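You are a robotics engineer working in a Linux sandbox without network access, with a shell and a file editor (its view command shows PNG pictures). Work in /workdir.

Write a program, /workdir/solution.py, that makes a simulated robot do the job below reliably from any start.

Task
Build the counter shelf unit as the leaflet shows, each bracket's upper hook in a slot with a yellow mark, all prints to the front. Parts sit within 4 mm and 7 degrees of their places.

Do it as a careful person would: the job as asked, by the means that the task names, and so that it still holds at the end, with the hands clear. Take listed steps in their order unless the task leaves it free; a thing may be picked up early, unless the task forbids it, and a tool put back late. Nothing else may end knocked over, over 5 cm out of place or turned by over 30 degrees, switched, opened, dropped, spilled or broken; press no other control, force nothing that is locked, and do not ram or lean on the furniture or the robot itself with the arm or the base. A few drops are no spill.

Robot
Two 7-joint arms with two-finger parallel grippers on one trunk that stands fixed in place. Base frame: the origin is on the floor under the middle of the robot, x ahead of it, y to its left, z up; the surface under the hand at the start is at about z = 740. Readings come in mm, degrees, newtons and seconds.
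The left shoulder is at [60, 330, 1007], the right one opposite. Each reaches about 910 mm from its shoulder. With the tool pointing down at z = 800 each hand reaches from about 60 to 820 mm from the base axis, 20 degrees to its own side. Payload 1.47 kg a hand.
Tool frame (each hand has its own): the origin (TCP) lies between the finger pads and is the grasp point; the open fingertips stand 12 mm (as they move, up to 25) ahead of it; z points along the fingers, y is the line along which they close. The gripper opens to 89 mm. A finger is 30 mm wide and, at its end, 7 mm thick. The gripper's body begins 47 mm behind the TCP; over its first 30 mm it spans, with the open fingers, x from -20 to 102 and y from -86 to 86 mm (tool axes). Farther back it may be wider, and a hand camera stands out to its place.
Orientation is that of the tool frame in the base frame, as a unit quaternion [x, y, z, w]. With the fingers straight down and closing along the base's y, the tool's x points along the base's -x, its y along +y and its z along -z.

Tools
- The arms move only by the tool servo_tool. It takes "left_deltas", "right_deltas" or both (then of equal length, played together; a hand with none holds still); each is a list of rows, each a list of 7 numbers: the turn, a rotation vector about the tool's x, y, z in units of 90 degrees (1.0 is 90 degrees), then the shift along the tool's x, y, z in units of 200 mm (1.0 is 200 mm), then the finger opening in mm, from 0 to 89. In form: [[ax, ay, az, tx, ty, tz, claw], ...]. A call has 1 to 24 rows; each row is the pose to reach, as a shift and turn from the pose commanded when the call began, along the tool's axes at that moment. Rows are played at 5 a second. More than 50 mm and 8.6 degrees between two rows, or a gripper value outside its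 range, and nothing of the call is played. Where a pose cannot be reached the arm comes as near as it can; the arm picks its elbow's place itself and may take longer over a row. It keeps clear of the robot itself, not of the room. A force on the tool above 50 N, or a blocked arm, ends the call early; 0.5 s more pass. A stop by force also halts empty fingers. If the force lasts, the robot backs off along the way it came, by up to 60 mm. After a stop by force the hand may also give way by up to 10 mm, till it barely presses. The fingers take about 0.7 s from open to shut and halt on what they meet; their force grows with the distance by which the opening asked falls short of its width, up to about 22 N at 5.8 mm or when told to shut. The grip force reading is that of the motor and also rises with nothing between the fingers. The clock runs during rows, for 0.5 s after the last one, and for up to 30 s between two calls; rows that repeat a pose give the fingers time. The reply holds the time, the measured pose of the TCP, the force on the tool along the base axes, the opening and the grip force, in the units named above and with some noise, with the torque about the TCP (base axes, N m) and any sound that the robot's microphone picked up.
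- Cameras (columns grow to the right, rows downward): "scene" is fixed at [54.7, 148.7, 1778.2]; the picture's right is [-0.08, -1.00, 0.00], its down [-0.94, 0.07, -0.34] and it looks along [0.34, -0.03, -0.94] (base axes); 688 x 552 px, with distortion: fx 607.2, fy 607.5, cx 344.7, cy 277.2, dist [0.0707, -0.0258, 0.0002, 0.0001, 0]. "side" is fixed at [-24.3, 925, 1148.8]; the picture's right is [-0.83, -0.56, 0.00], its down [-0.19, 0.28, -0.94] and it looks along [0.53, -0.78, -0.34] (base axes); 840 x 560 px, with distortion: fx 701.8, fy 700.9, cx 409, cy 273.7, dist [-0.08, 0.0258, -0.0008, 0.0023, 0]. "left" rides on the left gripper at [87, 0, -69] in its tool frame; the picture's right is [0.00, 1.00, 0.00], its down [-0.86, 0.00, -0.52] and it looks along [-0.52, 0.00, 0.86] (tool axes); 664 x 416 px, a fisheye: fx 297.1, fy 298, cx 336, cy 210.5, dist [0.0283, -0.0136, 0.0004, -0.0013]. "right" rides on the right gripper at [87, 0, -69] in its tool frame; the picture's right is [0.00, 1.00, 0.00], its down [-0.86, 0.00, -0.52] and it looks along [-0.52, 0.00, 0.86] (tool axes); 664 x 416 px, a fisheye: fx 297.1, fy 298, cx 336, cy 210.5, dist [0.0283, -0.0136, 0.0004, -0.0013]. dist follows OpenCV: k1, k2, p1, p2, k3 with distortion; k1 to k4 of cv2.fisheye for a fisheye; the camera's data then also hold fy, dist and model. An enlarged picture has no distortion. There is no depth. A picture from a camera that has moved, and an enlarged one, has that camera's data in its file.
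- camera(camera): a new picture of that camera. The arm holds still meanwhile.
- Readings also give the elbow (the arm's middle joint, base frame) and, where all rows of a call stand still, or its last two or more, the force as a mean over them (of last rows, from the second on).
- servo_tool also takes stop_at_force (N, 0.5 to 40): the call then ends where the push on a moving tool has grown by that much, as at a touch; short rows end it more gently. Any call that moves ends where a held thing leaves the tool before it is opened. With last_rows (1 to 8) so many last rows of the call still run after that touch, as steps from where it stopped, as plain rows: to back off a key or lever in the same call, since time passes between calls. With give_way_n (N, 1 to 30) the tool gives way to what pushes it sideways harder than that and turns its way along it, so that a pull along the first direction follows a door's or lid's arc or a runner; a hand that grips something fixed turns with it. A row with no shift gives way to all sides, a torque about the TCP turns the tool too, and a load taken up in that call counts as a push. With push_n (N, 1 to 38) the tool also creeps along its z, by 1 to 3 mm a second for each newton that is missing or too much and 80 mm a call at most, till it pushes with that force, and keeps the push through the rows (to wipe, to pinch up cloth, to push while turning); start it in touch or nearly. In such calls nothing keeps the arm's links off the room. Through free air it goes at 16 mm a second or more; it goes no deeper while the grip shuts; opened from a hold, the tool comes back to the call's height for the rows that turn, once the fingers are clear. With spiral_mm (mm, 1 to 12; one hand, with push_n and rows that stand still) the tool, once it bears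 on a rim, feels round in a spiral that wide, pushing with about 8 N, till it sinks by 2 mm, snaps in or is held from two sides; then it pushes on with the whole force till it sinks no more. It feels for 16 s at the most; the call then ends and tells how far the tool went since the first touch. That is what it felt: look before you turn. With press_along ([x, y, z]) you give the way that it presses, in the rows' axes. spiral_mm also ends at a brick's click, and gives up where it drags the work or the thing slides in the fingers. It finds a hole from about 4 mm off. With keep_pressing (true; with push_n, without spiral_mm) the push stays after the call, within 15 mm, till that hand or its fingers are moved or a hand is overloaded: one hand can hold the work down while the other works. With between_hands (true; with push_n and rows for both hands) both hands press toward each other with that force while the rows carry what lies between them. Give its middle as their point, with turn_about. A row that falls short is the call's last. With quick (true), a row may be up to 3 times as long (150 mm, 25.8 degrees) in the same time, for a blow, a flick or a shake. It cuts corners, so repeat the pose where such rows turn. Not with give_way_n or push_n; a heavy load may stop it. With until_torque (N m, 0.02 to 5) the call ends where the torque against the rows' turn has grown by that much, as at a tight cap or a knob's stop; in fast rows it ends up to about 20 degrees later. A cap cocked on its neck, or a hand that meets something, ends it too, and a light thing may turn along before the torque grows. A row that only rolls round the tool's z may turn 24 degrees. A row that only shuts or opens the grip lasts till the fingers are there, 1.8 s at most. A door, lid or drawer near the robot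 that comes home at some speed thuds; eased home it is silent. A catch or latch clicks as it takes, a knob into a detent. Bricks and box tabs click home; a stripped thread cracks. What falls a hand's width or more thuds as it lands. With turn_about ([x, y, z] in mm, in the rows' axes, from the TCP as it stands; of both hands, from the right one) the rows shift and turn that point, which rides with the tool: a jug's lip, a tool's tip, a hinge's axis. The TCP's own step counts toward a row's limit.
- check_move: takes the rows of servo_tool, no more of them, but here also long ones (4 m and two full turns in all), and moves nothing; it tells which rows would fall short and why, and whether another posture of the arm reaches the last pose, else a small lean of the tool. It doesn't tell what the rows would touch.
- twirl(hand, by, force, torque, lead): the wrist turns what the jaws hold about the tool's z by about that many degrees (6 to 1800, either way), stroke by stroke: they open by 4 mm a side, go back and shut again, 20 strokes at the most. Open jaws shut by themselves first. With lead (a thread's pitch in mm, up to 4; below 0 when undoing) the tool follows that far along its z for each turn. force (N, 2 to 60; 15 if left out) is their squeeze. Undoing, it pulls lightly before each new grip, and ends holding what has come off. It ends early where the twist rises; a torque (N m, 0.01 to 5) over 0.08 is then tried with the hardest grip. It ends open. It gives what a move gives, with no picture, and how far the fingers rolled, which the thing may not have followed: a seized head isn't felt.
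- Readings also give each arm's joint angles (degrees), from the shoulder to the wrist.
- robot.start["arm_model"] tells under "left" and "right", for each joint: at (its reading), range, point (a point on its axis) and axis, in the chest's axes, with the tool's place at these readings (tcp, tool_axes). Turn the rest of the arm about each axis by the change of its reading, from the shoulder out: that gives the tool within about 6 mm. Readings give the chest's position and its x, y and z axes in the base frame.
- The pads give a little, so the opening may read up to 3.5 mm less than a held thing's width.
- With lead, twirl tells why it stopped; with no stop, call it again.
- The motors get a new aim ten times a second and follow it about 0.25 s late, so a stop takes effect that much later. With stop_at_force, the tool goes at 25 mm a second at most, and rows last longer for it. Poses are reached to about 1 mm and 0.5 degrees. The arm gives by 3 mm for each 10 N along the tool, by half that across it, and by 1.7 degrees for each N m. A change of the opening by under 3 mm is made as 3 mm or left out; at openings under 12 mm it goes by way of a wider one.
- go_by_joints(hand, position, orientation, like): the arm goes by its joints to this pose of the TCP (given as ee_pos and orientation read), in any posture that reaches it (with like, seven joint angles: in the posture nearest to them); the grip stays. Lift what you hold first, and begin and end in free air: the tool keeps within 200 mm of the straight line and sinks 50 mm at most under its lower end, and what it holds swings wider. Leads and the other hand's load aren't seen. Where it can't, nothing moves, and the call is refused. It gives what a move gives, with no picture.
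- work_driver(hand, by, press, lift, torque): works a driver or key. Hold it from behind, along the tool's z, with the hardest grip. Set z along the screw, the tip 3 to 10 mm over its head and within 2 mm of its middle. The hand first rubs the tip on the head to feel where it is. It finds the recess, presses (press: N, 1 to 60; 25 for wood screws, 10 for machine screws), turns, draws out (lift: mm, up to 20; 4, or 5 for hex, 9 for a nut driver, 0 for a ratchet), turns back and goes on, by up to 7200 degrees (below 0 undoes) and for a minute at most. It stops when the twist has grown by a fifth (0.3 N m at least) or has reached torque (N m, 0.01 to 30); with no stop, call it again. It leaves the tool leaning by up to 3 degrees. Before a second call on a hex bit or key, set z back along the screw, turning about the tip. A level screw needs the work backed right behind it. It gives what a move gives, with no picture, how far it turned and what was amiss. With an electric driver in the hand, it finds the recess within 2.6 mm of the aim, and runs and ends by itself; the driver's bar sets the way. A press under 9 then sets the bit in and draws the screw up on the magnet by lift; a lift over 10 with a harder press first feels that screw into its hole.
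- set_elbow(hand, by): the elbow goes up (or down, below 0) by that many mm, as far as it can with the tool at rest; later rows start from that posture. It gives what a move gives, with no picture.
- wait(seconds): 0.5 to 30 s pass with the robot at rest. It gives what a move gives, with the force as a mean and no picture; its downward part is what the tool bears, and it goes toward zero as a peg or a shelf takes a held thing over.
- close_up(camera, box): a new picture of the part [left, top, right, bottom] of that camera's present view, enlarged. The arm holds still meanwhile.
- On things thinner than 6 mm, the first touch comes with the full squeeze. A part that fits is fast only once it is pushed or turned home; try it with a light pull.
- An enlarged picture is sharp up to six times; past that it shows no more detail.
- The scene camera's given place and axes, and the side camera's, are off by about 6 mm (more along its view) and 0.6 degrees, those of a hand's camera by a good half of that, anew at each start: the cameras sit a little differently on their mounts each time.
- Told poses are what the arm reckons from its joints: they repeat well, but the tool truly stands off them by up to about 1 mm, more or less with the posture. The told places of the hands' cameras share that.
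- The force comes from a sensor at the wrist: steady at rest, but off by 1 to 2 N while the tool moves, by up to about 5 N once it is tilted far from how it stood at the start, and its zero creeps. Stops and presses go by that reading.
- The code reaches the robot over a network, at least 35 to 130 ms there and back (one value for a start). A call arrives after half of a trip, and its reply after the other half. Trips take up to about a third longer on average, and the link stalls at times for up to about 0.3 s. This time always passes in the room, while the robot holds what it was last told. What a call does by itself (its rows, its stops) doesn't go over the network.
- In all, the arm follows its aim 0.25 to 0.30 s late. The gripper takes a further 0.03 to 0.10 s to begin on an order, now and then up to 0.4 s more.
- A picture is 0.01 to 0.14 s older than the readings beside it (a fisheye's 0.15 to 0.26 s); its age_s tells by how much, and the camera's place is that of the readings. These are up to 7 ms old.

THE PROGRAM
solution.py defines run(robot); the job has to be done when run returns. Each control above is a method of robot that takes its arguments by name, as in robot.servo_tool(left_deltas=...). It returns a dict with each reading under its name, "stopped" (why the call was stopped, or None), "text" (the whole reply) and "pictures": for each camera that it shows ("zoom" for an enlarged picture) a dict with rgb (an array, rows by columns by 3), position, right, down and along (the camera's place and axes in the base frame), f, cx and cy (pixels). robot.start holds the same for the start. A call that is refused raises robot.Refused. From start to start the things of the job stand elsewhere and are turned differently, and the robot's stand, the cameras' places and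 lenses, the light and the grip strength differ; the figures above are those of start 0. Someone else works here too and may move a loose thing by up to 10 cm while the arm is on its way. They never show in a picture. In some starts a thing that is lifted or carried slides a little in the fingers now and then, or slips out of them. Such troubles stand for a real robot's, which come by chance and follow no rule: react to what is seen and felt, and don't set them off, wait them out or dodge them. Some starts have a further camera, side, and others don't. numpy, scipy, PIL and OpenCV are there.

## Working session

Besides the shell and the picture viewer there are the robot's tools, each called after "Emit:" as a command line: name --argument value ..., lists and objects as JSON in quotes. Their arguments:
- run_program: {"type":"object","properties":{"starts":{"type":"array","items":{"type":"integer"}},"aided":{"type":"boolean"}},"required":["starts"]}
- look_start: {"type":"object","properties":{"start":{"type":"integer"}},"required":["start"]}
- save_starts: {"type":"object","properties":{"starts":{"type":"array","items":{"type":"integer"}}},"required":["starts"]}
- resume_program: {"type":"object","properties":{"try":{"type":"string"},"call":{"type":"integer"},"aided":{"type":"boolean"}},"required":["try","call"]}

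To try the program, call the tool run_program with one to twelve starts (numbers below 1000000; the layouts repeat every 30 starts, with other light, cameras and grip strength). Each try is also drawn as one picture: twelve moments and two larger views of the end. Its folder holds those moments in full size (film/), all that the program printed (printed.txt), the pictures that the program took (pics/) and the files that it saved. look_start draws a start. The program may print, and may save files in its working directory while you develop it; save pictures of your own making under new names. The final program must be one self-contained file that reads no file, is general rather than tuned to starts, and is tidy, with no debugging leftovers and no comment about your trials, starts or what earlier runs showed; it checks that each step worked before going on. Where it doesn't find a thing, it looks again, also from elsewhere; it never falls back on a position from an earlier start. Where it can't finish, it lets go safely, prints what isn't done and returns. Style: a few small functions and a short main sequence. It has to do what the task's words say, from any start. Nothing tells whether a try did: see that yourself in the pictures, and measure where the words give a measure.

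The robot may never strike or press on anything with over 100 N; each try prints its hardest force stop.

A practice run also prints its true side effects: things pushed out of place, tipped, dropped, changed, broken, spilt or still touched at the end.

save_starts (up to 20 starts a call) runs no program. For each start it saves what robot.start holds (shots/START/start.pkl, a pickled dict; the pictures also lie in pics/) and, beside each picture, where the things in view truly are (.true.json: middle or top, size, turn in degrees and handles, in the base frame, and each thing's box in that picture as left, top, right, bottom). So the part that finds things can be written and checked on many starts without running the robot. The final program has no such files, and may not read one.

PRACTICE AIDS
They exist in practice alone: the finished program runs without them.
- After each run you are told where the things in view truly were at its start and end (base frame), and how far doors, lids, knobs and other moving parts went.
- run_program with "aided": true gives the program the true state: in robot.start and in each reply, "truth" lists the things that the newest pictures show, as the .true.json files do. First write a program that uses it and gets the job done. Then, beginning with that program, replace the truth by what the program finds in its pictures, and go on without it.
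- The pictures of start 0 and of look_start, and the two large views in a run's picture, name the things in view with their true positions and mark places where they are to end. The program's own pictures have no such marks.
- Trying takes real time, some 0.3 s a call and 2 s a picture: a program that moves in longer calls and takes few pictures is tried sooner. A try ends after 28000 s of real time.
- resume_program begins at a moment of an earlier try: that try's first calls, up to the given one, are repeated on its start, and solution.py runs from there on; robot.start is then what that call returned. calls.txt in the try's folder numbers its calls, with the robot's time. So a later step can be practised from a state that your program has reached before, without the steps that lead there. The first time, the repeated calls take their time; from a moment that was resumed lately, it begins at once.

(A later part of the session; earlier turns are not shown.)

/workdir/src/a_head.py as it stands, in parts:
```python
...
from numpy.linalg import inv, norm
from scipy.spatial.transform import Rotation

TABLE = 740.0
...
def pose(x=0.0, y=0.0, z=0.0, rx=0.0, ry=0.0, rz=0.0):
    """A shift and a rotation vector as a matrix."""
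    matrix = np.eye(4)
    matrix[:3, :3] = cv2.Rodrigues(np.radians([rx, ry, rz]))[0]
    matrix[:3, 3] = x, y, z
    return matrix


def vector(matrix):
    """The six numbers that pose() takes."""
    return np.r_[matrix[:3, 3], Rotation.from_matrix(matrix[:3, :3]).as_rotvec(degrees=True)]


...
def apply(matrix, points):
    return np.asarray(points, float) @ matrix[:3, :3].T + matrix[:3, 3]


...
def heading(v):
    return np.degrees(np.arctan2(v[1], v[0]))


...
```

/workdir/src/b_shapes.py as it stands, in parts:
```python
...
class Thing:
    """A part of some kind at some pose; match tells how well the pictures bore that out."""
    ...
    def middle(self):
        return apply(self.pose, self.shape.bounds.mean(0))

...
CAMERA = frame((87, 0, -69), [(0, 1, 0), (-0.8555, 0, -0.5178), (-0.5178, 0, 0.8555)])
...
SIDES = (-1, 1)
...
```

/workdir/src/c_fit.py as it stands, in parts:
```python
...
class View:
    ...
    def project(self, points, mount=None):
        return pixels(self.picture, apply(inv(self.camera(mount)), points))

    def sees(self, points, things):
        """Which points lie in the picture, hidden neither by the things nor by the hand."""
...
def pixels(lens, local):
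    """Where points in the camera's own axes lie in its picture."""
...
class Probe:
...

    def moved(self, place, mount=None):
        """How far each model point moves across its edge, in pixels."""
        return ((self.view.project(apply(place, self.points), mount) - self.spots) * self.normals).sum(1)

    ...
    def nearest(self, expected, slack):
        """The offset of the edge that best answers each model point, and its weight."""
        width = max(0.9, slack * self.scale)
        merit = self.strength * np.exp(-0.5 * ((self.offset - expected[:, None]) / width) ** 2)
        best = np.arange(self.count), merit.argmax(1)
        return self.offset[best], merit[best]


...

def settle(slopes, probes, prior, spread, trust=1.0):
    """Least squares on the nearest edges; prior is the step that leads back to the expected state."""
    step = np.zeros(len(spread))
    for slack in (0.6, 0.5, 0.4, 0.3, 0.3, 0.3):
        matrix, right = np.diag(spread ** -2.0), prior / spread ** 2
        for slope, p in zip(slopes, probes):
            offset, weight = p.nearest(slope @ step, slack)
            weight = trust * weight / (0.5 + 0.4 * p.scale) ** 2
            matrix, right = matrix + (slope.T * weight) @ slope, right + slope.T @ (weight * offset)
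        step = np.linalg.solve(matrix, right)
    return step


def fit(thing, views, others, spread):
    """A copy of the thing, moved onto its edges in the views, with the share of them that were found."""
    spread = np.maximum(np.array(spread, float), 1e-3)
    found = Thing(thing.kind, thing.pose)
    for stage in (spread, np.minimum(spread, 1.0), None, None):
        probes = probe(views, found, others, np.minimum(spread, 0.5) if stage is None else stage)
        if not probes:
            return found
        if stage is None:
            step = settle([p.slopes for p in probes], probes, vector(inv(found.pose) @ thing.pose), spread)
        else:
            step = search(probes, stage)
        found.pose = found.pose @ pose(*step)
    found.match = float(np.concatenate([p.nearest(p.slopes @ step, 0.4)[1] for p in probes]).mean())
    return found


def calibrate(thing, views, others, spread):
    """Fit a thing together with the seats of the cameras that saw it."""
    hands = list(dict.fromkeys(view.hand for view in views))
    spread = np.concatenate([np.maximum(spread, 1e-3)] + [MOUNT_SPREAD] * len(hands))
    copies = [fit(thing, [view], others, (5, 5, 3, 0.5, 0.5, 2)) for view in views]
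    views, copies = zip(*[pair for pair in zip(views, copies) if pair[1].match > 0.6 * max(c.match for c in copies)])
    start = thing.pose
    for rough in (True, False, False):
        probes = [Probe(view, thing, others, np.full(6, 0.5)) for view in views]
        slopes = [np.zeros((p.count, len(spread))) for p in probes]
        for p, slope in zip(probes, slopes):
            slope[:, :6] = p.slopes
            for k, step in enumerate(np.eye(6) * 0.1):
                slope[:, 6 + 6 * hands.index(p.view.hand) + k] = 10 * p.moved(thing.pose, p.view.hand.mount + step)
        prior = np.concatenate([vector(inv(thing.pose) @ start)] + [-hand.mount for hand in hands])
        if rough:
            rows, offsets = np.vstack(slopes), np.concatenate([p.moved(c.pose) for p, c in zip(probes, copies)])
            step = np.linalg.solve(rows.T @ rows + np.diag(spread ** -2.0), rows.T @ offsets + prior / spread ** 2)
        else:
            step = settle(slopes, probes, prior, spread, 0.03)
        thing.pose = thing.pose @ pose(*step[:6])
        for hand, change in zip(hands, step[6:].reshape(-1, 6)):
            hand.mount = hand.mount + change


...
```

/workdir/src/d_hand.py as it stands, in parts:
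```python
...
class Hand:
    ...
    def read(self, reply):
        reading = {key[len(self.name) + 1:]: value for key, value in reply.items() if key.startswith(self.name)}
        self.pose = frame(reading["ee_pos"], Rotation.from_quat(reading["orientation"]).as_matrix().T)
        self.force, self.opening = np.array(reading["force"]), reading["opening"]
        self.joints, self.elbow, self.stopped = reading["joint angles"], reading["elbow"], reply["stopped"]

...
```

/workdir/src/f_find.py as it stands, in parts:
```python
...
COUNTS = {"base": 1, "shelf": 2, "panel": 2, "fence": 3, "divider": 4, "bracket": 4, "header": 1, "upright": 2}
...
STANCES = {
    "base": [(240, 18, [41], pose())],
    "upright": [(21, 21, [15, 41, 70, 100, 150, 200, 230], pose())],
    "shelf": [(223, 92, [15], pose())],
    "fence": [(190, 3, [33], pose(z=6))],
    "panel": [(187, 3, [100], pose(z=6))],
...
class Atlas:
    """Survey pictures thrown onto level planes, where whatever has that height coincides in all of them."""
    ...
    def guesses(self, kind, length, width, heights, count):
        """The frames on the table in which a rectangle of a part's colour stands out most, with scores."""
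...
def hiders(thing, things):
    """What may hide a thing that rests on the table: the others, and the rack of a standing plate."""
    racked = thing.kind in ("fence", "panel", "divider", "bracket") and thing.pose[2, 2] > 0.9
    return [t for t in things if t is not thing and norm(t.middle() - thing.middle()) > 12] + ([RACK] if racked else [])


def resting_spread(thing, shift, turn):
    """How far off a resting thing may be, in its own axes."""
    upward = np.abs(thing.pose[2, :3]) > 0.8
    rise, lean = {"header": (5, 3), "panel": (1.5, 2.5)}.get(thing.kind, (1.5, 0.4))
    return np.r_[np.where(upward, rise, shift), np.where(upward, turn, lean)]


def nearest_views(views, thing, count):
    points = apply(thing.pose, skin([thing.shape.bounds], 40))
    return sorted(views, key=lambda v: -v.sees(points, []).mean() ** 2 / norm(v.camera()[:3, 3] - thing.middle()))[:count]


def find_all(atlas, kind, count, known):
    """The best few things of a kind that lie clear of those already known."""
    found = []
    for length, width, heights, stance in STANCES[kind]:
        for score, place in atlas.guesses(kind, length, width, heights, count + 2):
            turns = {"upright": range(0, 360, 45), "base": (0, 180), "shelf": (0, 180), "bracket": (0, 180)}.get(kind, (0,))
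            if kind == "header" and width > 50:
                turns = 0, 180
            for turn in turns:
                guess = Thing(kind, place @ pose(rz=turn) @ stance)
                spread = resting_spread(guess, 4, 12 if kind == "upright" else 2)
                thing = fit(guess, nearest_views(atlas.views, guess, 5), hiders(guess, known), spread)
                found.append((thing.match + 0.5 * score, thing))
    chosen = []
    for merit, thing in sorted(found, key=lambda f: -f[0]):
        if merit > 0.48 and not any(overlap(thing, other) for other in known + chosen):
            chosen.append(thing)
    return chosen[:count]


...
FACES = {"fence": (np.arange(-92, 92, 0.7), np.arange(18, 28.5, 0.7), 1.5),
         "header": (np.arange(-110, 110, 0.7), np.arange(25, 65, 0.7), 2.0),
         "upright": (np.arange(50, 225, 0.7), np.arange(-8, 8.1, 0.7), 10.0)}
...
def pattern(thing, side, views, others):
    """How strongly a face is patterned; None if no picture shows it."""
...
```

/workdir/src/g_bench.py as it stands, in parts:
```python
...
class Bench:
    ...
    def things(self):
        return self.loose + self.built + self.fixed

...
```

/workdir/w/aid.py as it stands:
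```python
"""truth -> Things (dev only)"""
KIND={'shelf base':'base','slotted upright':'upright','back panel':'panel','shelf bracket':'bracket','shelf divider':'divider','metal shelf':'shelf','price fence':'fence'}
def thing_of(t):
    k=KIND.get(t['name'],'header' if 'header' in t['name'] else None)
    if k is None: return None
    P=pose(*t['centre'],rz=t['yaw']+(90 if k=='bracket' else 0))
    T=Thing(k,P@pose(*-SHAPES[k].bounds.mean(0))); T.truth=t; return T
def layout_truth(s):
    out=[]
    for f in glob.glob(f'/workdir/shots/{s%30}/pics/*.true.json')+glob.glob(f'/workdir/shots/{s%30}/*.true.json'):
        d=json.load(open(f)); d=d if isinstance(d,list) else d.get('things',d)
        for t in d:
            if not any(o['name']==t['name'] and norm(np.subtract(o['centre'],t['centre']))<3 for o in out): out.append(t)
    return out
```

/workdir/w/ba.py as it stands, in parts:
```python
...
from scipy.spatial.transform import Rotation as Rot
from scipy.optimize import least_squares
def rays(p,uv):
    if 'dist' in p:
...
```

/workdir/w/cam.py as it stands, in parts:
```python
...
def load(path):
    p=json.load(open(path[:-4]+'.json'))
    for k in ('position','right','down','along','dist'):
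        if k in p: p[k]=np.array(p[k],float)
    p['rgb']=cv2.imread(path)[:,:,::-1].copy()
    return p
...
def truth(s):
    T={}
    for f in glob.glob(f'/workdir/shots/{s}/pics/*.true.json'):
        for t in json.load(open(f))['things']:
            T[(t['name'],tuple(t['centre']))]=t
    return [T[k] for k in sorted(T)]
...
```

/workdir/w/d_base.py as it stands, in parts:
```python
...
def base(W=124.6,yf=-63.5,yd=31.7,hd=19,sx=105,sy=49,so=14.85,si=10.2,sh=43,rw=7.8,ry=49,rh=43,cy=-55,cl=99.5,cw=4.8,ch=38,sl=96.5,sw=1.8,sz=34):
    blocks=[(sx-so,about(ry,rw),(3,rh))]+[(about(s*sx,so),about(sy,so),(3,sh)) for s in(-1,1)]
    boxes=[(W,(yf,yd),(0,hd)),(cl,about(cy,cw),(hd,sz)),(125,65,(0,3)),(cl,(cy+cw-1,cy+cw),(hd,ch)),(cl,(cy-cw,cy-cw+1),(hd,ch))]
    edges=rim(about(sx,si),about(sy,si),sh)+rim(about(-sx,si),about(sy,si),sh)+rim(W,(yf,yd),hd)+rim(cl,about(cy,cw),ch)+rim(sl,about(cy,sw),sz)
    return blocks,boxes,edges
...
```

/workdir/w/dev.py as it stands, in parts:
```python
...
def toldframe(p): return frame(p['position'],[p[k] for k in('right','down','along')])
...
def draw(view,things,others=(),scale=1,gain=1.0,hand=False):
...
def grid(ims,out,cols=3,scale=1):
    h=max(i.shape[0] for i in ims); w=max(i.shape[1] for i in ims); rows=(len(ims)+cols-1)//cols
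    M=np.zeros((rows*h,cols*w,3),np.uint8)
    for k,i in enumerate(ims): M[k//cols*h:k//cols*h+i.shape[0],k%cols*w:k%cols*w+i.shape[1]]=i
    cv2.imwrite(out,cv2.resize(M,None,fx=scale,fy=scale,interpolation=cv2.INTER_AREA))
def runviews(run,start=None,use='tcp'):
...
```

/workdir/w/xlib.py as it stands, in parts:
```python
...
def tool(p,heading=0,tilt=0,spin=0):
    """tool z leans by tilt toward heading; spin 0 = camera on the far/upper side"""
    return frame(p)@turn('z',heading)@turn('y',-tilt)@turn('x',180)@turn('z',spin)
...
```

View /workdir/pics/t.png

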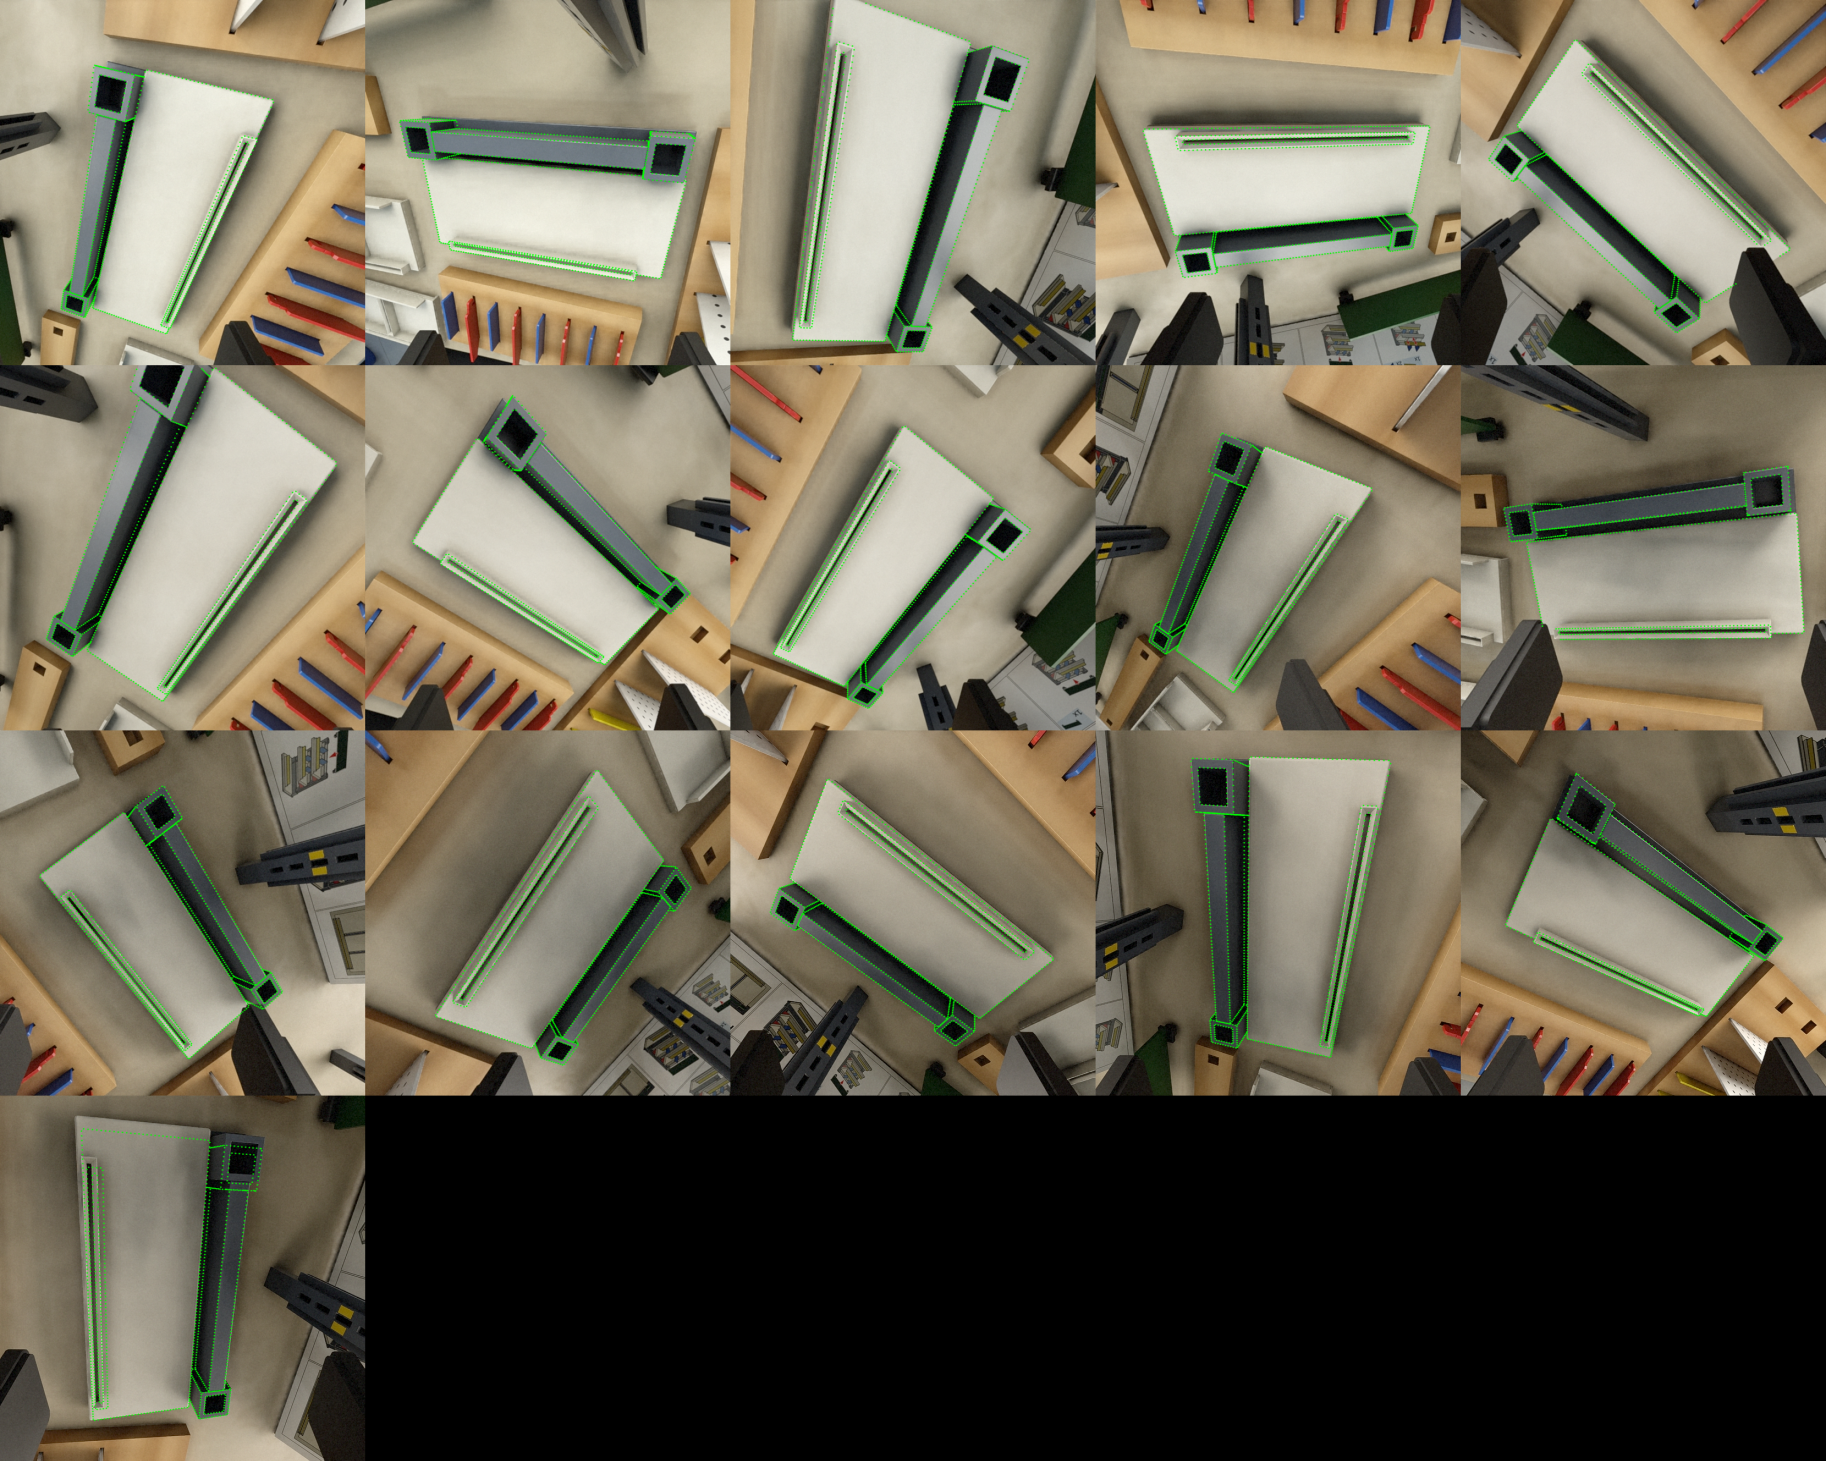

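```bash
cd /workdir; python3 - <<'E'
s=open('src/c_fit.py').read()
a=s.index('def calibrate(')
s=s[:a]+'''def calibrate(hand, base, views, others):
    """Fit the seat of a hand's camera together with the pose of the base, which lies level on the table."""
    level = pose(*base.pose[:2, 3], TABLE, rz=heading(base.pose[:2, 0]))
    points, state = apply(inv(base.pose), base.corners()), np.zeros(12)
    spread = np.array([10, 10, 1, 0.1, 0.1, 3, 3.5, 3.5, 4, 0.35, 0.35, 0.35])

    def misfit(state):
        corners = apply(level @ pose(*state[:6]), points)
        errors = [(view.project(corners, state[6:]) - spot) / view.picture["f"] for view, spot in zip(views, spots)]
        return np.r_[np.ravel(errors) / 0.003, state / spread / 2]

    for search_spread in ((6, 6, 4, 0.6, 0.6, 1.5), (3, 3, 2, 0.4, 0.4, 0.5), (1, 1, 1, 0.3, 0.3, 0.3)):
        spots = [view.project(fit(base, [view], others, search_spread).corners()) for view in views]
        state = least_squares(misfit, state, loss="soft_l1").x
        base.pose, hand.mount = level @ pose(*state[:6]), state[6:]
'''
s=s.replace('''    def moved(self, place, mount=None):
        """How far each model point moves across its edge, in pixels."""
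        return ((self.view.project(apply(place, self.points), mount) - self.spots) * self.normals).sum(1)''','''    def moved(self, place):
        """How far each model point moves across its edge, in pixels."""
        return ((self.view.project(apply(place, self.points)) - self.spots) * self.normals).sum(1)''')
s=s.replace('def settle(slopes, probes, prior, spread, trust=1.0):','def settle(probes, prior, spread):').replace('''        for slope, p in zip(slopes, probes):
            offset, weight = p.nearest(slope @ step, slack)
            weight = trust * weight / (0.5 + 0.4 * p.scale) ** 2
            matrix, right = matrix + (slope.T * weight) @ slope, right + slope.T @ (weight * offset)''','''        for p in probes:
            offset, weight = p.nearest(p.slopes @ step, slack)
            weight = 0.15 * weight / (0.5 + 0.4 * p.scale) ** 2
            matrix, right = matrix + (p.slopes.T * weight) @ p.slopes, right + p.slopes.T @ (weight * offset)''').replace('settle([p.slopes for p in probes], probes, vector','settle(probes, vector')
open('src/c_fit.py','w').write(s)
s=open('src/a_head.py').read()
s=s.replace('from scipy.spatial.transform','from scipy.optimize import least_squares\nfrom scipy.spatial.transform')
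open('src/a_head.py','w').write(s)
E
cat > w/t3.py <<'E'
exec(open('/workdir/w/dev.py').read()); exec(open('/workdir/w/aid.py').read())
for s in (2,30,43,58):
    V,H=runviews(16,s); K=[Thing(k,p) for k,p in pickle.load(open(f'runs/016_start{s}/things.pkl','rb'))]
    B=[t for t in K if t.kind=='base'][0]; O=[t for t in K if t is not B]; M={}
    for h in H.values():
      for use in (0,1):
        h.mount=np.zeros(6); b=Thing('base',B.pose)
        vs=[v for v in V if v.hand is h and (v.tag=='calib' or use and v.tag=='survey' and v.sees(b.corners(),[]).all())]
        calibrate(h,b,vs,O); E=np.array([vector(inv(b.pose)@fit(b,[v],O,(1,1,1,.3,.3,.3)).pose) for v in vs])
        print(s,h.name,len(vs),h.mount,vector(b.pose),'rms',np.sqrt((E**2).mean(0)))
      M[h.name]=h.mount
    pickle.dump(M,open(f'pics/m{s}.pkl','wb'))
E
python3 w/t3.py
```

```text
2 left 4 [ 0.65  0.03 -3.17 -0.03 -0.1   0.16] [536.32 204.   740.11  -0.02   0.   -91.58] rms [0.05 0.1  0.1  0.04 0.02 0.02]
2 left 7 [ 0.41 -0.92 -3.6  -0.25 -0.07  0.22] [536.29 204.   740.49  -0.05  -0.   -91.63] rms [0.07 0.23 0.26 0.16 0.08 0.05]
2 right 4 [ 0.79 -1.65  1.14 -0.03 -0.16 -0.24] [535.42 204.47 738.65  -0.04   0.02 -91.74] rms [0.02 0.06 0.16 0.05 0.06 0.03]
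2 right 7 [ 0.1  -2.29  0.73 -0.21  0.05 -0.52] [535.3  204.71 739.01  -0.05   0.02 -91.38] rms [0.14 0.19 0.15 0.09 0.06 0.07]
30 left 4 [ 16.22 -10.53  33.46   1.11  -4.66   9.08] [554.9  198.08 700.95   0.17  -0.02  -2.08] rms [0.26 1.45 1.13 0.15 0.19 0.17]
30 left 8 [  0.44 -20.93  18.12  -1.91   0.63  -0.2 ] [549.82 202.68 713.44  -0.01   0.14   9.02] rms [0.77 1.47 1.03 0.18 0.13 0.21]
30 right 4 [ 8.09  6.7   4.92  1.46 -1.59 -0.75] [542.28 202.79 737.35   0.08   0.09   8.78] rms [0.22 1.34 0.73 0.14 0.14 0.09]
30 right 6 [-2.11 -2.41  9.8   0.6   0.3   0.39] [549.65 205.84 730.15   0.16  -0.03   8.16] rms [0.29 1.79 0.64 0.2  0.11 0.11]
43 left 4 [ 0.06 -0.71 -1.29 -0.1  -0.37 -0.04] [529.43 127.18 740.69  -0.05  -0.05   2.77] rms [0.1  0.1  0.11 0.09 0.05 0.01]
43 left 8 [-1.65 -1.79 -1.72 -0.33  0.05 -0.35] [529.13 127.36 740.76  -0.07  -0.04   3.22] rms [0.2  0.22 0.15 0.13 0.1  0.05]
43 right 4 [ 1.91  2.05 -1.39  0.19 -0.18 -0.26] [529.33 125.79 740.49  -0.06  -0.09   3.39] rms [0.17 0.07 0.29 0.08 0.06 0.05]
43 right 7 [ 2.33  1.92 -1.56  0.15 -0.3  -0.04] [529.59 125.78 740.58  -0.03  -0.09   3.13] rms [0.38 0.3  0.27 0.12 0.05 0.04]
58 left 4 [-1.35  3.44  6.75 -0.34  0.27 -0.83] [758.57 120.7  740.15   0.13  -0.56 -82.59] rms [0.07 0.25 0.12 0.13 0.07 0.05]
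58 left 7 [-0.1   2.22  6.01 -0.63 -0.07 -0.34] [758.37 120.33 740.68   0.3   -0.58 -83.19] rms [0.32 0.36 0.19 0.15 0.06 0.05]
58 right 4 [ 5.7   3.62 -2.79 -0.33 -0.46  0.22] [757.82 119.95 741.09   0.42  -0.23 -83.67] rms [0.25 0.22 0.25 0.11 0.1  0.01]
58 right 6 [ 3.23  2.16 -2.77 -0.62  0.07  0.09] [758.17 120.   741.34   0.61  -0.56 -83.39] rms [0.25 0.32 0.2  0.12 0.06 0.06]
```

```bash
cd /workdir; python3 - <<'E'
s=open('src/c_fit.py').read()
a=s.index('    for search_spread in ((6')
s=s[:a]+'''    base.pose = level
    for shift, turn, tries in ((7, 1.0, 3), (3, 0.5, 2), (1, 0.3, 1)):
        fits = [[fit(base, [view], others, (shift, shift, 0.7 * shift, 0.4, 0.4, turn)) for _ in range(tries)] for view in views]
        spots = [view.project(max(found, key=lambda t: t.match).corners()) for view, found in zip(views, fits)]
        state = least_squares(misfit, state, loss="soft_l1").x
        base.pose, hand.mount = level @ pose(*state[:6]), state[6:]
'''
open('src/c_fit.py','w').write(s)
E
cat > w/t3.py <<'E'
exec(open('/workdir/w/dev.py').read()); exec(open('/workdir/w/aid.py').read())
for s in map(int,sys.argv[1].split(',')):
    V,H=runviews(16,s); K=[Thing(k,p) for k,p in pickle.load(open(f'runs/016_start{s}/things.pkl','rb'))]
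    O=[t for t in K if t.kind!='base']; M={}; A=Atlas([v for v in V if v.tag=='survey']); B=find_all(A,'base',1,[])[0]; print(vector(B.pose))
    for h in H.values():
      for use in (1,):
        h.mount=np.zeros(6); b=Thing('base',B.pose)
        vs=[v for v in V if v.hand is h and (v.tag=='calib' or use and v.tag=='survey' and v.sees(b.corners(),[]).all())]
        calibrate(h,b,vs,O); E=np.array([vector(inv(b.pose)@fit(b,[v],O,(1,1,1,.3,.3,.3)).pose) for v in vs])
        print(s,h.name,len(vs),h.mount,vector(b.pose),'rms',np.sqrt((E**2).mean(0)))
      M[h.name]=h.mount
    A=Atlas(A.views); F=[]
    for k,n in COUNTS.items(): F+=find_all(A,k,n,F)
    T=[thing_of(t) for t in pickle.load(open(f'runs/016_start{s}/truth.pkl','rb'))]
    print(' '.join('%s %d(%.0f)'%(t.kind[:3],100*t.match,min([norm(t.middle()-u.middle()) for u in T if u.kind==t.kind] or [0])) for t in F))
    pickle.dump(M,open(f'pics/m{s}.pkl','wb'))
E
export OMP_NUM_THREADS=1; (python3 w/t3.py 2,30 > pics/a.txt & python3 w/t3.py 43,58 > pics/b.txt; wait); cat pics/a.txt pics/b.txt
```

```text
[537.42 204.24 736.92  -0.32  -0.1  -91.67]
2 left 7 [ 0.4  -0.9  -3.62 -0.25 -0.07  0.21] [536.3  204.01 740.52  -0.04  -0.01 -91.62] rms [0.07 0.22 0.26 0.16 0.08 0.05]
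2 right 7 [ 0.06 -2.29  0.71 -0.21  0.06 -0.52] [535.31 204.71 739.04  -0.04   0.02 -91.38] rms [0.14 0.19 0.15 0.09 0.06 0.07]
bas 58(1) she 48(1) she 47(2) pan 61(1) pan 62(1) fen 62(42) fen 59(1) fen 55(42) div 56(2) div 57(2) div 52(1) div 51(2) bra 57(3) bra 55(6) bra 54(2) bra 52(4) hea 63(0) upr 56(1) upr 55(2)
[547.69 210.19 737.82   0.62  -0.27   8.41]
30 left 8 [  2.96 -15.15  10.15  -1.99   0.55  -0.11] [544.15 201.44 722.79   0.03  -0.07   8.73] rms [0.83 1.28 0.89 0.2  0.17 0.19]
30 right 7 [-2.77 -7.27  9.87 -0.03  0.37 -0.12] [544.66 206.02 729.32   0.03   0.08   8.6 ] rms [0.83 0.75 0.75 0.18 0.02 0.09]
bas 43(9) she 45(6) she 42(7) pan 51(8) pan 44(9) fen 49(52) fen 48(16) fen 49(26) div 44(12) div 41(14) div 49(13) div 42(11) bra 43(11) bra 42(10) bra 41(7) hea 48(0) upr 51(9) upr 48(13)
[530.09 125.96 738.62   0.32  -0.23   2.89]
43 left 8 [-1.59 -1.81 -1.74 -0.33  0.04 -0.36] [529.15 127.33 740.72  -0.09  -0.04   3.23] rms [0.21 0.24 0.17 0.13 0.09 0.05]
43 right 7 [ 2.32  1.95 -1.55  0.16 -0.3  -0.04] [529.59 125.76 740.56  -0.05  -0.08   3.14] rms [0.38 0.3  0.27 0.12 0.04 0.04]
bas 55(2) she 49(1) she 49(1) pan 59(7) pan 59(2) fen 63(41) fen 64(1) fen 58(43) div 53(2) div 55(2) div 52(2) div 53(2) bra 52(5) bra 53(2) bra 53(3) bra 51(5) hea 56(0) upr 56(1)
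[765.61 123.07 742.76   0.55  -0.86 -83.68]
58 left 7 [-0.35  2.48  6.19 -0.59 -0.04 -0.34] [758.09 120.35 740.4   -0.18  -0.12 -83.17] rms [0.31 0.48 0.23 0.18 0.05 0.04]
58 right 6 [ 3.46  2.42 -2.57 -0.55  0.04 -0.01] [757.68 120.01 740.85  -0.03   0.02 -83.3 ] rms [0.2  0.29 0.27 0.08 0.05 0.05]
bas 59(1) she 55(1) she 53(2) pan 64(1) pan 63(2) fen 61(1) fen 62(42) fen 57(41) div 53(4) div 52(4) div 52(3) div 53(4) bra 51(2) bra 53(1) bra 52(2) bra 49(1) hea 60(0) upr 55(0) upr 59(1)
```

```bash
cd /workdir; cat > w/t3.py <<'E'
exec(open('/workdir/w/dev.py').read()); exec(open('/workdir/w/aid.py').read())
for r,s in [(16,s) for s in (2,30,43,58)]+[(15,s) for s in (33,37,44,48)]:
    V,H=runviews(r,s)
    for h in H.values():
        E=np.array([vector(inv(v.tool@CAMERA)@toldframe(v.picture)) for v in V if v.hand is h]); p=[v for v in V if v.hand is h][0].picture
        print(s,h.name,E.mean(0),E.std(0),p['f'],p['cx'],p['cy'],p['dist'])
print(V[0].picture['position'],V[0].picture['right'],V[-1].picture['f'],V[-1].picture['cx'])
E
python3 w/t3.py
```

```text
2 left [-0.    0.38 -0.25  0.04  0.02 -0.03] [0.28 0.29 0.31 0.06 0.05 0.04] 297.1 336.0 210.5 [ 0.03 -0.01  0.   -0.  ]
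2 right [ 0.06  0.66 -0.02  0.07  0.02 -0.03] [0.24 0.35 0.16 0.04 0.04 0.02] 297.1 336.0 210.5 [ 0.03 -0.01  0.   -0.  ]
30 left [ 0.14  0.45 -0.32  0.07 -0.03  0.04] [0.44 0.4  0.22 0.08 0.06 0.06] 297.1 336.0 210.5 [ 0.03 -0.01  0.   -0.  ]
30 right [-0.2   0.41  0.04  0.07 -0.05  0.03] [0.41 0.41 0.24 0.06 0.07 0.06] 297.1 336.0 210.5 [ 0.03 -0.01  0.   -0.  ]
43 left [-0.06  0.58 -0.22  0.02  0.02 -0.02] [0.26 0.26 0.11 0.05 0.06 0.03] 297.1 336.0 210.5 [ 0.03 -0.01  0.   -0.  ]
43 right [-0.06  0.1   0.06  0.05  0.03 -0.05] [0.25 0.25 0.14 0.05 0.05 0.06] 297.1 336.0 210.5 [ 0.03 -0.01  0.   -0.  ]
58 left [-0.11  0.64 -0.37  0.02  0.04 -0.01] [0.3  0.26 0.21 0.07 0.06 0.06] 297.1 336.0 210.5 [ 0.03 -0.01  0.   -0.  ]
58 right [ 0.07  0.1   0.08 -0.02  0.02  0.  ] [0.31 0.31 0.3  0.06 0.08 0.05] 297.1 336.0 210.5 [ 0.03 -0.01  0.   -0.  ]
33 left [ 0.23  0.51 -0.27 -0.03  0.   -0.09] [0.45 0.29 0.13 0.08 0.06 0.04] 297.1 336.0 210.5 [ 0.03 -0.01  0.   -0.  ]
33 right [-0.34  0.57  0.   -0.   -0.02 -0.06] [0.27 0.37 0.15 0.08 0.05 0.03] 297.1 336.0 210.5 [ 0.03 -0.01  0.   -0.  ]
37 left [ 0.1   0.61 -0.34  0.06  0.01  0.03] [0.44 0.37 0.15 0.05 0.03 0.05] 297.1 336.0 210.5 [ 0.03 -0.01  0.   -0.  ]
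37 right [-0.4   0.3   0.09  0.06 -0.03  0.02] [0.37 0.21 0.18 0.04 0.03 0.07] 297.1 336.0 210.5 [ 0.03 -0.01  0.   -0.  ]
44 left [ 0.17  0.29 -0.36  0.01  0.05  0.04] [0.34 0.36 0.16 0.01 0.04 0.03] 297.1 336.0 210.5 [ 0.03 -0.01  0.   -0.  ]
44 right [-0.08  0.9   0.1   0.06  0.01  0.05] [0.19 0.47 0.09 0.05 0.06 0.03] 297.1 336.0 210.5 [ 0.03 -0.01  0.   -0.  ]
48 left [ 0.03  0.72 -0.27  0.03  0.01  0.  ] [0.35 0.24 0.13 0.07 0.04 0.04] 297.1 336.0 210.5 [ 0.03 -0.01  0.   -0.  ]
48 right [-0.45  0.29  0.01  0.01 -0.01  0.03] [0.29 0.24 0.14 0.07 0.05 0.03] 297.1 336.0 210.5 [ 0.03 -0.01  0.   -0.  ]
[ 427.3 -297.8 1268.3] [ 0. -1.  0.] 676.8 345.7
```

```bash
cd /workdir; python3 - <<'E'
s=open('src/c_fit.py').read()
s=s.replace('''        errors = [(view.project(corners, state[6:]) - spot) / view.picture["f"] for view, spot in zip(views, spots)]
        return np.r_[np.ravel(errors) / 0.003, state / spread / 2]''','''        errors = [(view.project(corners, state[6:]) - spot) / view.picture["f"] / 0.004 for view, spot in zip(views, spots)]
        return np.r_[np.ravel([e / np.sqrt(1 + norm(e) / 2) for e in errors]), state / spread]''')
s=s.replace('((7, 1.0, 3), (3, 0.5, 2), (1, 0.3, 1))','((12, 1.0, 3), (5, 0.7, 2), (2, 0.4, 1))').replace(', loss="soft_l1"','').replace('0.7 * shift, 0.4','0.4 * shift, 0.4')
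open('src/c_fit.py','w').write(s)
E
export OMP_NUM_THREADS=1; (python3 w/t3.py >/dev/null; true); cat > w/t3.py <<'E'
exec(open('/workdir/w/dev.py').read()); exec(open('/workdir/w/aid.py').read())
for s in map(int,sys.argv[1].split(',')):
    V,H=runviews(16,s); K=[Thing(k,p) for k,p in pickle.load(open(f'runs/016_start{s}/things.pkl','rb'))]
    O=[t for t in K if t.kind!='base']; M={}; A=Atlas([v for v in V if v.tag=='survey']); B=find_all(A,'base',1,[])[0]
    for h in H.values():
        h.mount=np.zeros(6); b=Thing('base',B.pose)
        vs=[v for v in V if v.hand is h and (v.tag=='calib' or v.tag=='survey' and v.sees(b.corners(),[]).all())]
        calibrate(h,b,vs,O); E=np.array([vector(inv(b.pose)@fit(b,[v],O,(1,1,1,.3,.3,.3)).pose) for v in vs])
        print(s,h.name,len(vs),h.mount,vector(b.pose),'rms',np.sqrt((E**2).mean(0)))
        M[h.name]=h.mount
    A=Atlas(A.views); F=[]
    for k,n in COUNTS.items(): F+=find_all(A,k,n,F)
    T=[thing_of(t) for t in pickle.load(open(f'runs/016_start{s}/truth.pkl','rb'))]
    print(' '.join('%s %d(%.0f)'%(t.kind[:3],100*t.match,min([norm(t.middle()-u.middle()) for u in T if u.kind==t.kind] or [0])) for t in F))
    pickle.dump(M,open(f'pics/m{s}.pkl','wb'))
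    if s==43:
        l,w,h,st=STANCES['upright'][0]; print([(round(sc,2),P[:2,3]) for sc,P in A.guesses('upright',l,w,h,5)])
        u=[t for t in T if t.kind=='upright'][1]; vs=nearest_views(A.views,u,5); f=fit(u,vs,[],(3,3,1,.3,.3,5)); print(f.match)
        grid([draw(v,[f],gain=1.6) for v in vs[:4]],'pics/t.png',cols=2)
E
(python3 w/t3.py 2,30 > pics/a.txt & python3 w/t3.py 43,58 > pics/b.txt; wait); cat pics/a.txt pics/b.txt
```

```text
2 left 7 [ 0.43 -0.84 -3.42 -0.22 -0.07  0.19] [536.36 204.01 740.24  -0.01  -0.   -91.6 ] rms [0.06 0.32 0.24 0.16 0.08 0.05]
2 right 7 [-0.03 -1.79  0.19 -0.18  0.07 -0.47] [535.26 204.59 739.71  -0.01  -0.   -91.42] rms [0.16 0.27 0.15 0.09 0.07 0.07]
bas 58(1) she 49(1) she 47(2) pan 62(1) pan 62(2) fen 63(42) fen 59(0) fen 57(42) div 56(2) div 57(2) div 51(2) div 51(2) bra 58(3) bra 57(5) bra 54(2) bra 52(4) hea 63(0) upr 55(1) upr 54(2)
30 left 8 [ 3.72  3.55 -0.18 -0.62  0.46  0.17] [537.81 201.57 740.38  -0.01  -0.     8.4 ] rms [0.36 0.36 0.31 0.16 0.08 0.05]
30 right 7 [ 1.88  2.02  1.95 -0.09  0.22  0.03] [536.99 201.62 740.37  -0.    -0.     8.31] rms [0.15 0.2  0.34 0.21 0.04 0.05]
bas 55(1) she 52(4) she 48(3) pan 59(1) pan 55(2) fen 64(2) fen 64(43) fen 63(42) div 55(4) div 54(1) div 55(2) div 51(3) bra 53(4) bra 49(9) bra 48(1) bra 48(2) hea 68(0) upr 64(0) upr 55(0)
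43 left 8 [-1.64 -1.63 -1.44 -0.27  0.04 -0.32] [529.23 127.32 740.46  -0.01  -0.01   3.18] rms [0.25 0.31 0.17 0.14 0.09 0.05]
43 right 7 [ 1.99  1.36 -1.17  0.09 -0.24 -0.04] [529.6  125.79 740.16  -0.01  -0.02   3.17] rms [0.41 0.33 0.33 0.13 0.03 0.05]
bas 55(2) she 49(2) she 49(1) pan 59(2) pan 58(2) fen 64(41) fen 63(1) fen 58(43) div 54(2) div 56(2) div 53(2) div 54(2) bra 53(5) bra 54(3) bra 51(3) bra 51(5) hea 55(0) upr 55(1)
[(np.float32(0.33), array([622.2 , -72.23])), (np.float32(0.23), array([ 401.66, -336.57])), (np.float32(0.1), array([205.4 , 332.57])), (np.float32(0.1), array([ 402.7 , -395.96])), (np.float32(0.09), array([420.26, 121.44]))]
0.5756012393683324
58 left 7 [-0.36  2.85  6.16 -0.52 -0.04 -0.29] [758.13 120.32 740.39  -0.02  -0.02 -83.18] rms [0.34 0.47 0.27 0.11 0.08 0.03]
58 right 6 [ 3.42  2.7  -1.66 -0.43  0.06 -0.08] [758.09 120.26 740.05  -0.    -0.   -83.23] rms [0.22 0.27 0.17 0.08 0.07 0.03]
bas 59(1) she 55(0) she 53(1) pan 66(1) pan 64(2) fen 63(41) fen 62(2) fen 59(42) div 53(2) div 53(3) div 53(3) div 49(3) bra 51(2) bra 53(2) bra 52(3) bra 49(1) hea 60(0) upr 58(1) upr 58(1)
```

View /workdir/pics/t.png

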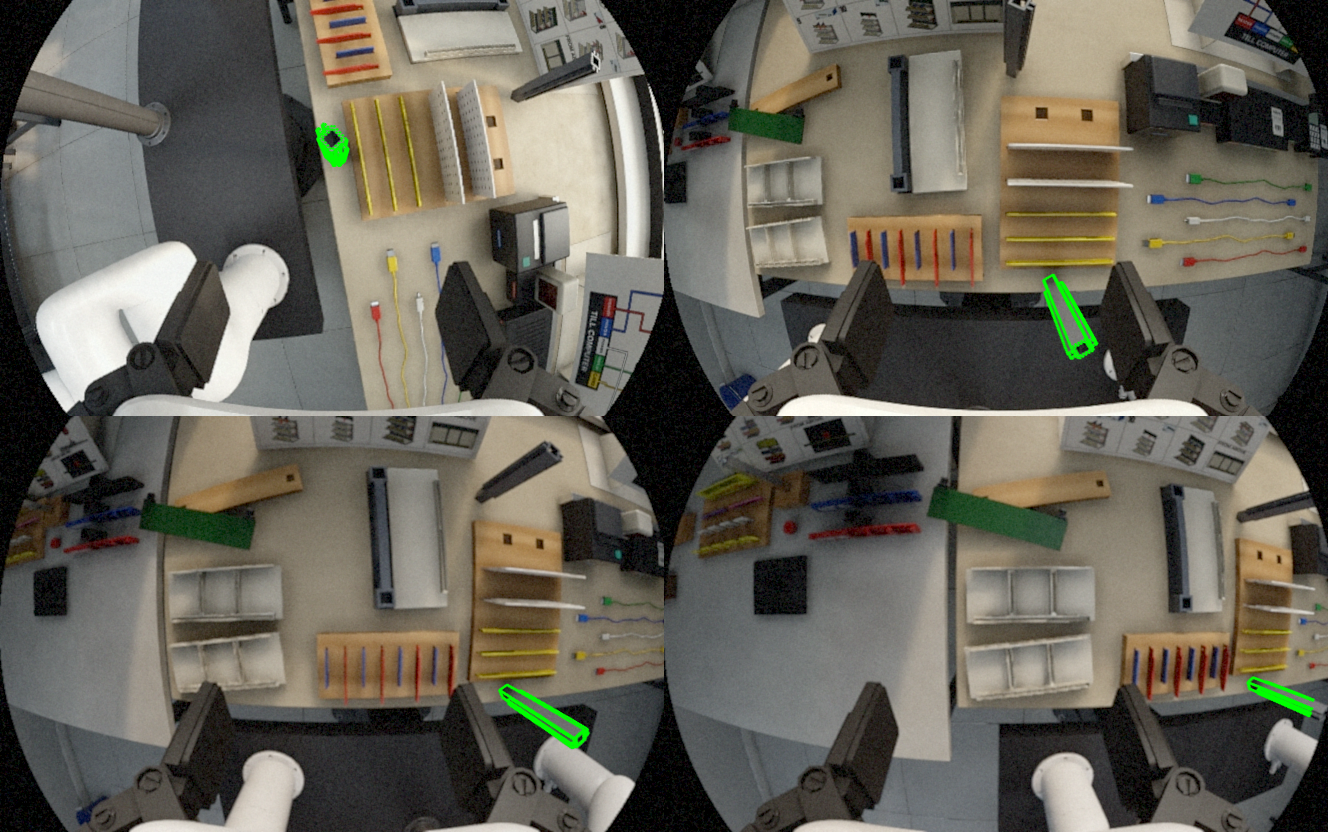

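```bash
cd /workdir; sed -i 's/\[15, 41, 70, 100, 150, 200, 230\]/[5, 15, 33, 44, 70, 100]/; s/heights, count + 2):/heights, count + 3):/' src/f_find.py; cat > w/t2.py <<'E'
exec(open('/workdir/w/dev.py').read()); exec(open('/workdir/w/aid.py').read())
for r,s in [(16,s) for s in (2,30,43,58)]+[(15,s) for s in (33,37,44,48,51,52,53)]:
    V,H=runviews(r,s); A=Atlas([v for v in V if v.tag=='survey']); T=[thing_of(t) for t in pickle.load(open(f'runs/{r:03d}_start{s}/truth.pkl','rb'))]
    l,w,h,st=STANCES['upright'][0]; print(s,' '.join('%d%s'%(100*sc,'*' if min(norm(P[:2,3]-t.pose[:2,3]) for t in T if t.kind=='upright')<10 else '') for sc,P in A.guesses('upright',l,w,h,5)),end=' | ')
E
python3 w/t2.py; cat > w/t3.py <<'E'
exec(open('/workdir/w/dev.py').read()); exec(open('/workdir/w/aid.py').read())
ims=[]
for s in (2,30,58):
    V,H=runviews(16,s); K=[Thing(k,p) for k,p in pickle.load(open(f'runs/016_start{s}/things.pkl','rb'))]
    for n,m in pickle.load(open(f'pics/m{s}.pkl','rb')).items(): H[n].mount=m
    for i,t in enumerate(K):
        vs=[v for v in V if v.tag=='in%d'%i]
        if not vs: continue
        O=hiders(t,K); F=[]
        for a in (0,180):
            c=t.shape.bounds.mean(0)*[1,1,0]; g=Thing(t.kind,t.pose@pose(*c)@(pose(rz=a) if t.pose[2,2]>.5 else pose(rz=a))@pose(*-c)); F.append(fit(fit(g,vs,O,resting_spread(g,5,3)),vs,O,resting_spread(g,1,1)))
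        f=max(F,key=lambda f:f.match); line='%d %s %.2f %.2f'%(s,t.kind,F[0].match,F[1].match)
        if t.kind in FACES: line+=' '+str([None if p is None else round(float(p),2) for p in (pattern(f,sd,vs,O) for sd in SIDES)])
        print(line,vector(f.pose))
        if s==2 and i in(0,4,11,15,16): ims+=[draw(v,[f],O,gain=1.3) for v in vs]
grid(ims,'pics/t.png',cols=4,scale=.7)
E
echo; python3 w/t3.py
```

```text
2 34 32 31* 28* 22 | 30 26 25* 20* 15 15 | 43 34 33* 16 16 15 | 58 27* 24 22* 20 16 | 33 40 22* 19 17 17 | 37 38 29* 28 28 27* | 44 35* 34 24 23* 22 | 48 39 31* 30* 24 18 | 51 33 29* 26* 22 21 | 52 39 34 22* 21 17* | 53 32 27* 27* 27 27 | 
2 shelf 0.53 0.40 [427.74 489.5  740.08   0.51  -0.59 -91.61]
2 shelf 0.53 0.46 [296.51 486.56 739.01   0.71  -0.79 -95.38]
2 fence 0.87 0.87 [None, 0.41] [358.   -50.01 743.16  -0.08  -0.    92.13]
2 fence 0.75 0.73 [0.1, 0.43] [271.23 -48.96 745.88  -0.1    0.08  92.16]
2 fence 0.77 0.76 [0.08, 0.41] [313.56 -52.58 746.24  -0.03  -0.12  92.12]
2 bracket 0.73 0.41 [346.52 235.44 785.57   0.03   0.12  -3.72]
2 header 0.59 0.52 [1.19, 0.09] [633.88 361.01 742.07  -0.54  -0.57  97.73]
2 upright 0.70 0.64 [1.12, 0.02] [621.49   0.02 739.5   -0.18   0.1    2.84]
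2 upright 0.66 0.61 [0.95, 0.03] [ 602.57  139.51  739.75    0.18    0.03 -124.12]
30 shelf 0.42 0.43 [461.33 411.32 739.98   1.12  -0.58 -90.8 ]
30 shelf 0.53 0.40 [292.23 381.43 740.33  -0.14   0.33 -94.13]
30 fence 0.80 0.76 [0.09, 0.38] [ 280.33 -146.74  746.75   -0.1    -0.13   90.1 ]
30 fence 0.45 0.45 [0.06, 0.16] [ 327.54 -139.81  752.22    0.39    0.2   -90.34]
30 fence 0.79 0.82 [0.38, None] [ 367.73 -145.24  741.91   -0.09   -0.02  -90.1 ]
30 bracket 0.32 0.32 [269.4  152.83 779.34   0.21  -0.38 175.46]
30 header 0.63 0.39 [0.85, None] [605.12 376.51 753.05 -79.64  68.96 -59.33]
30 upright 0.74 0.68 [0.99, 0.03] [651.18 -85.87 740.13  -0.02   0.   101.11]
30 upright 0.70 0.65 [0.93, 0.03] [ 653.64 -214.11  740.83   -0.36    0.11   -3.95]
58 shelf 0.36 0.40 [513.21 403.2  744.28  -0.73  -0.41  91.52]
58 shelf 0.55 0.46 [666.98 396.91 739.91   0.22  -0.75 -93.66]
58 fence 0.81 0.85 [0.41, None] [ 567.95 -145.8   741.82    0.18    0.28  -89.67]
58 fence 0.77 0.78 [0.46, 0.08] [ 480.28 -149.89  746.09   -0.02   -0.01  -89.84]
58 fence 0.82 0.80 [0.15, 0.46] [ 522.13 -151.77  745.83   -0.1     0.08   90.14]
58 bracket 0.71 0.35 [545.29  90.08 785.84  -0.4    0.     2.4 ]
58 header 0.69 0.61 [None, 0.13] [828.96 379.98 736.6    0.35   1.28  92.92]
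58 upright 0.73 0.78 [None, 0.95] [ 853.6  -177.12  739.5     0.14   -0.44  147.47]
58 upright 0.62 0.59 [None, 0.91] [826.34 132.44 741.5    0.07   0.02  83.68]
```

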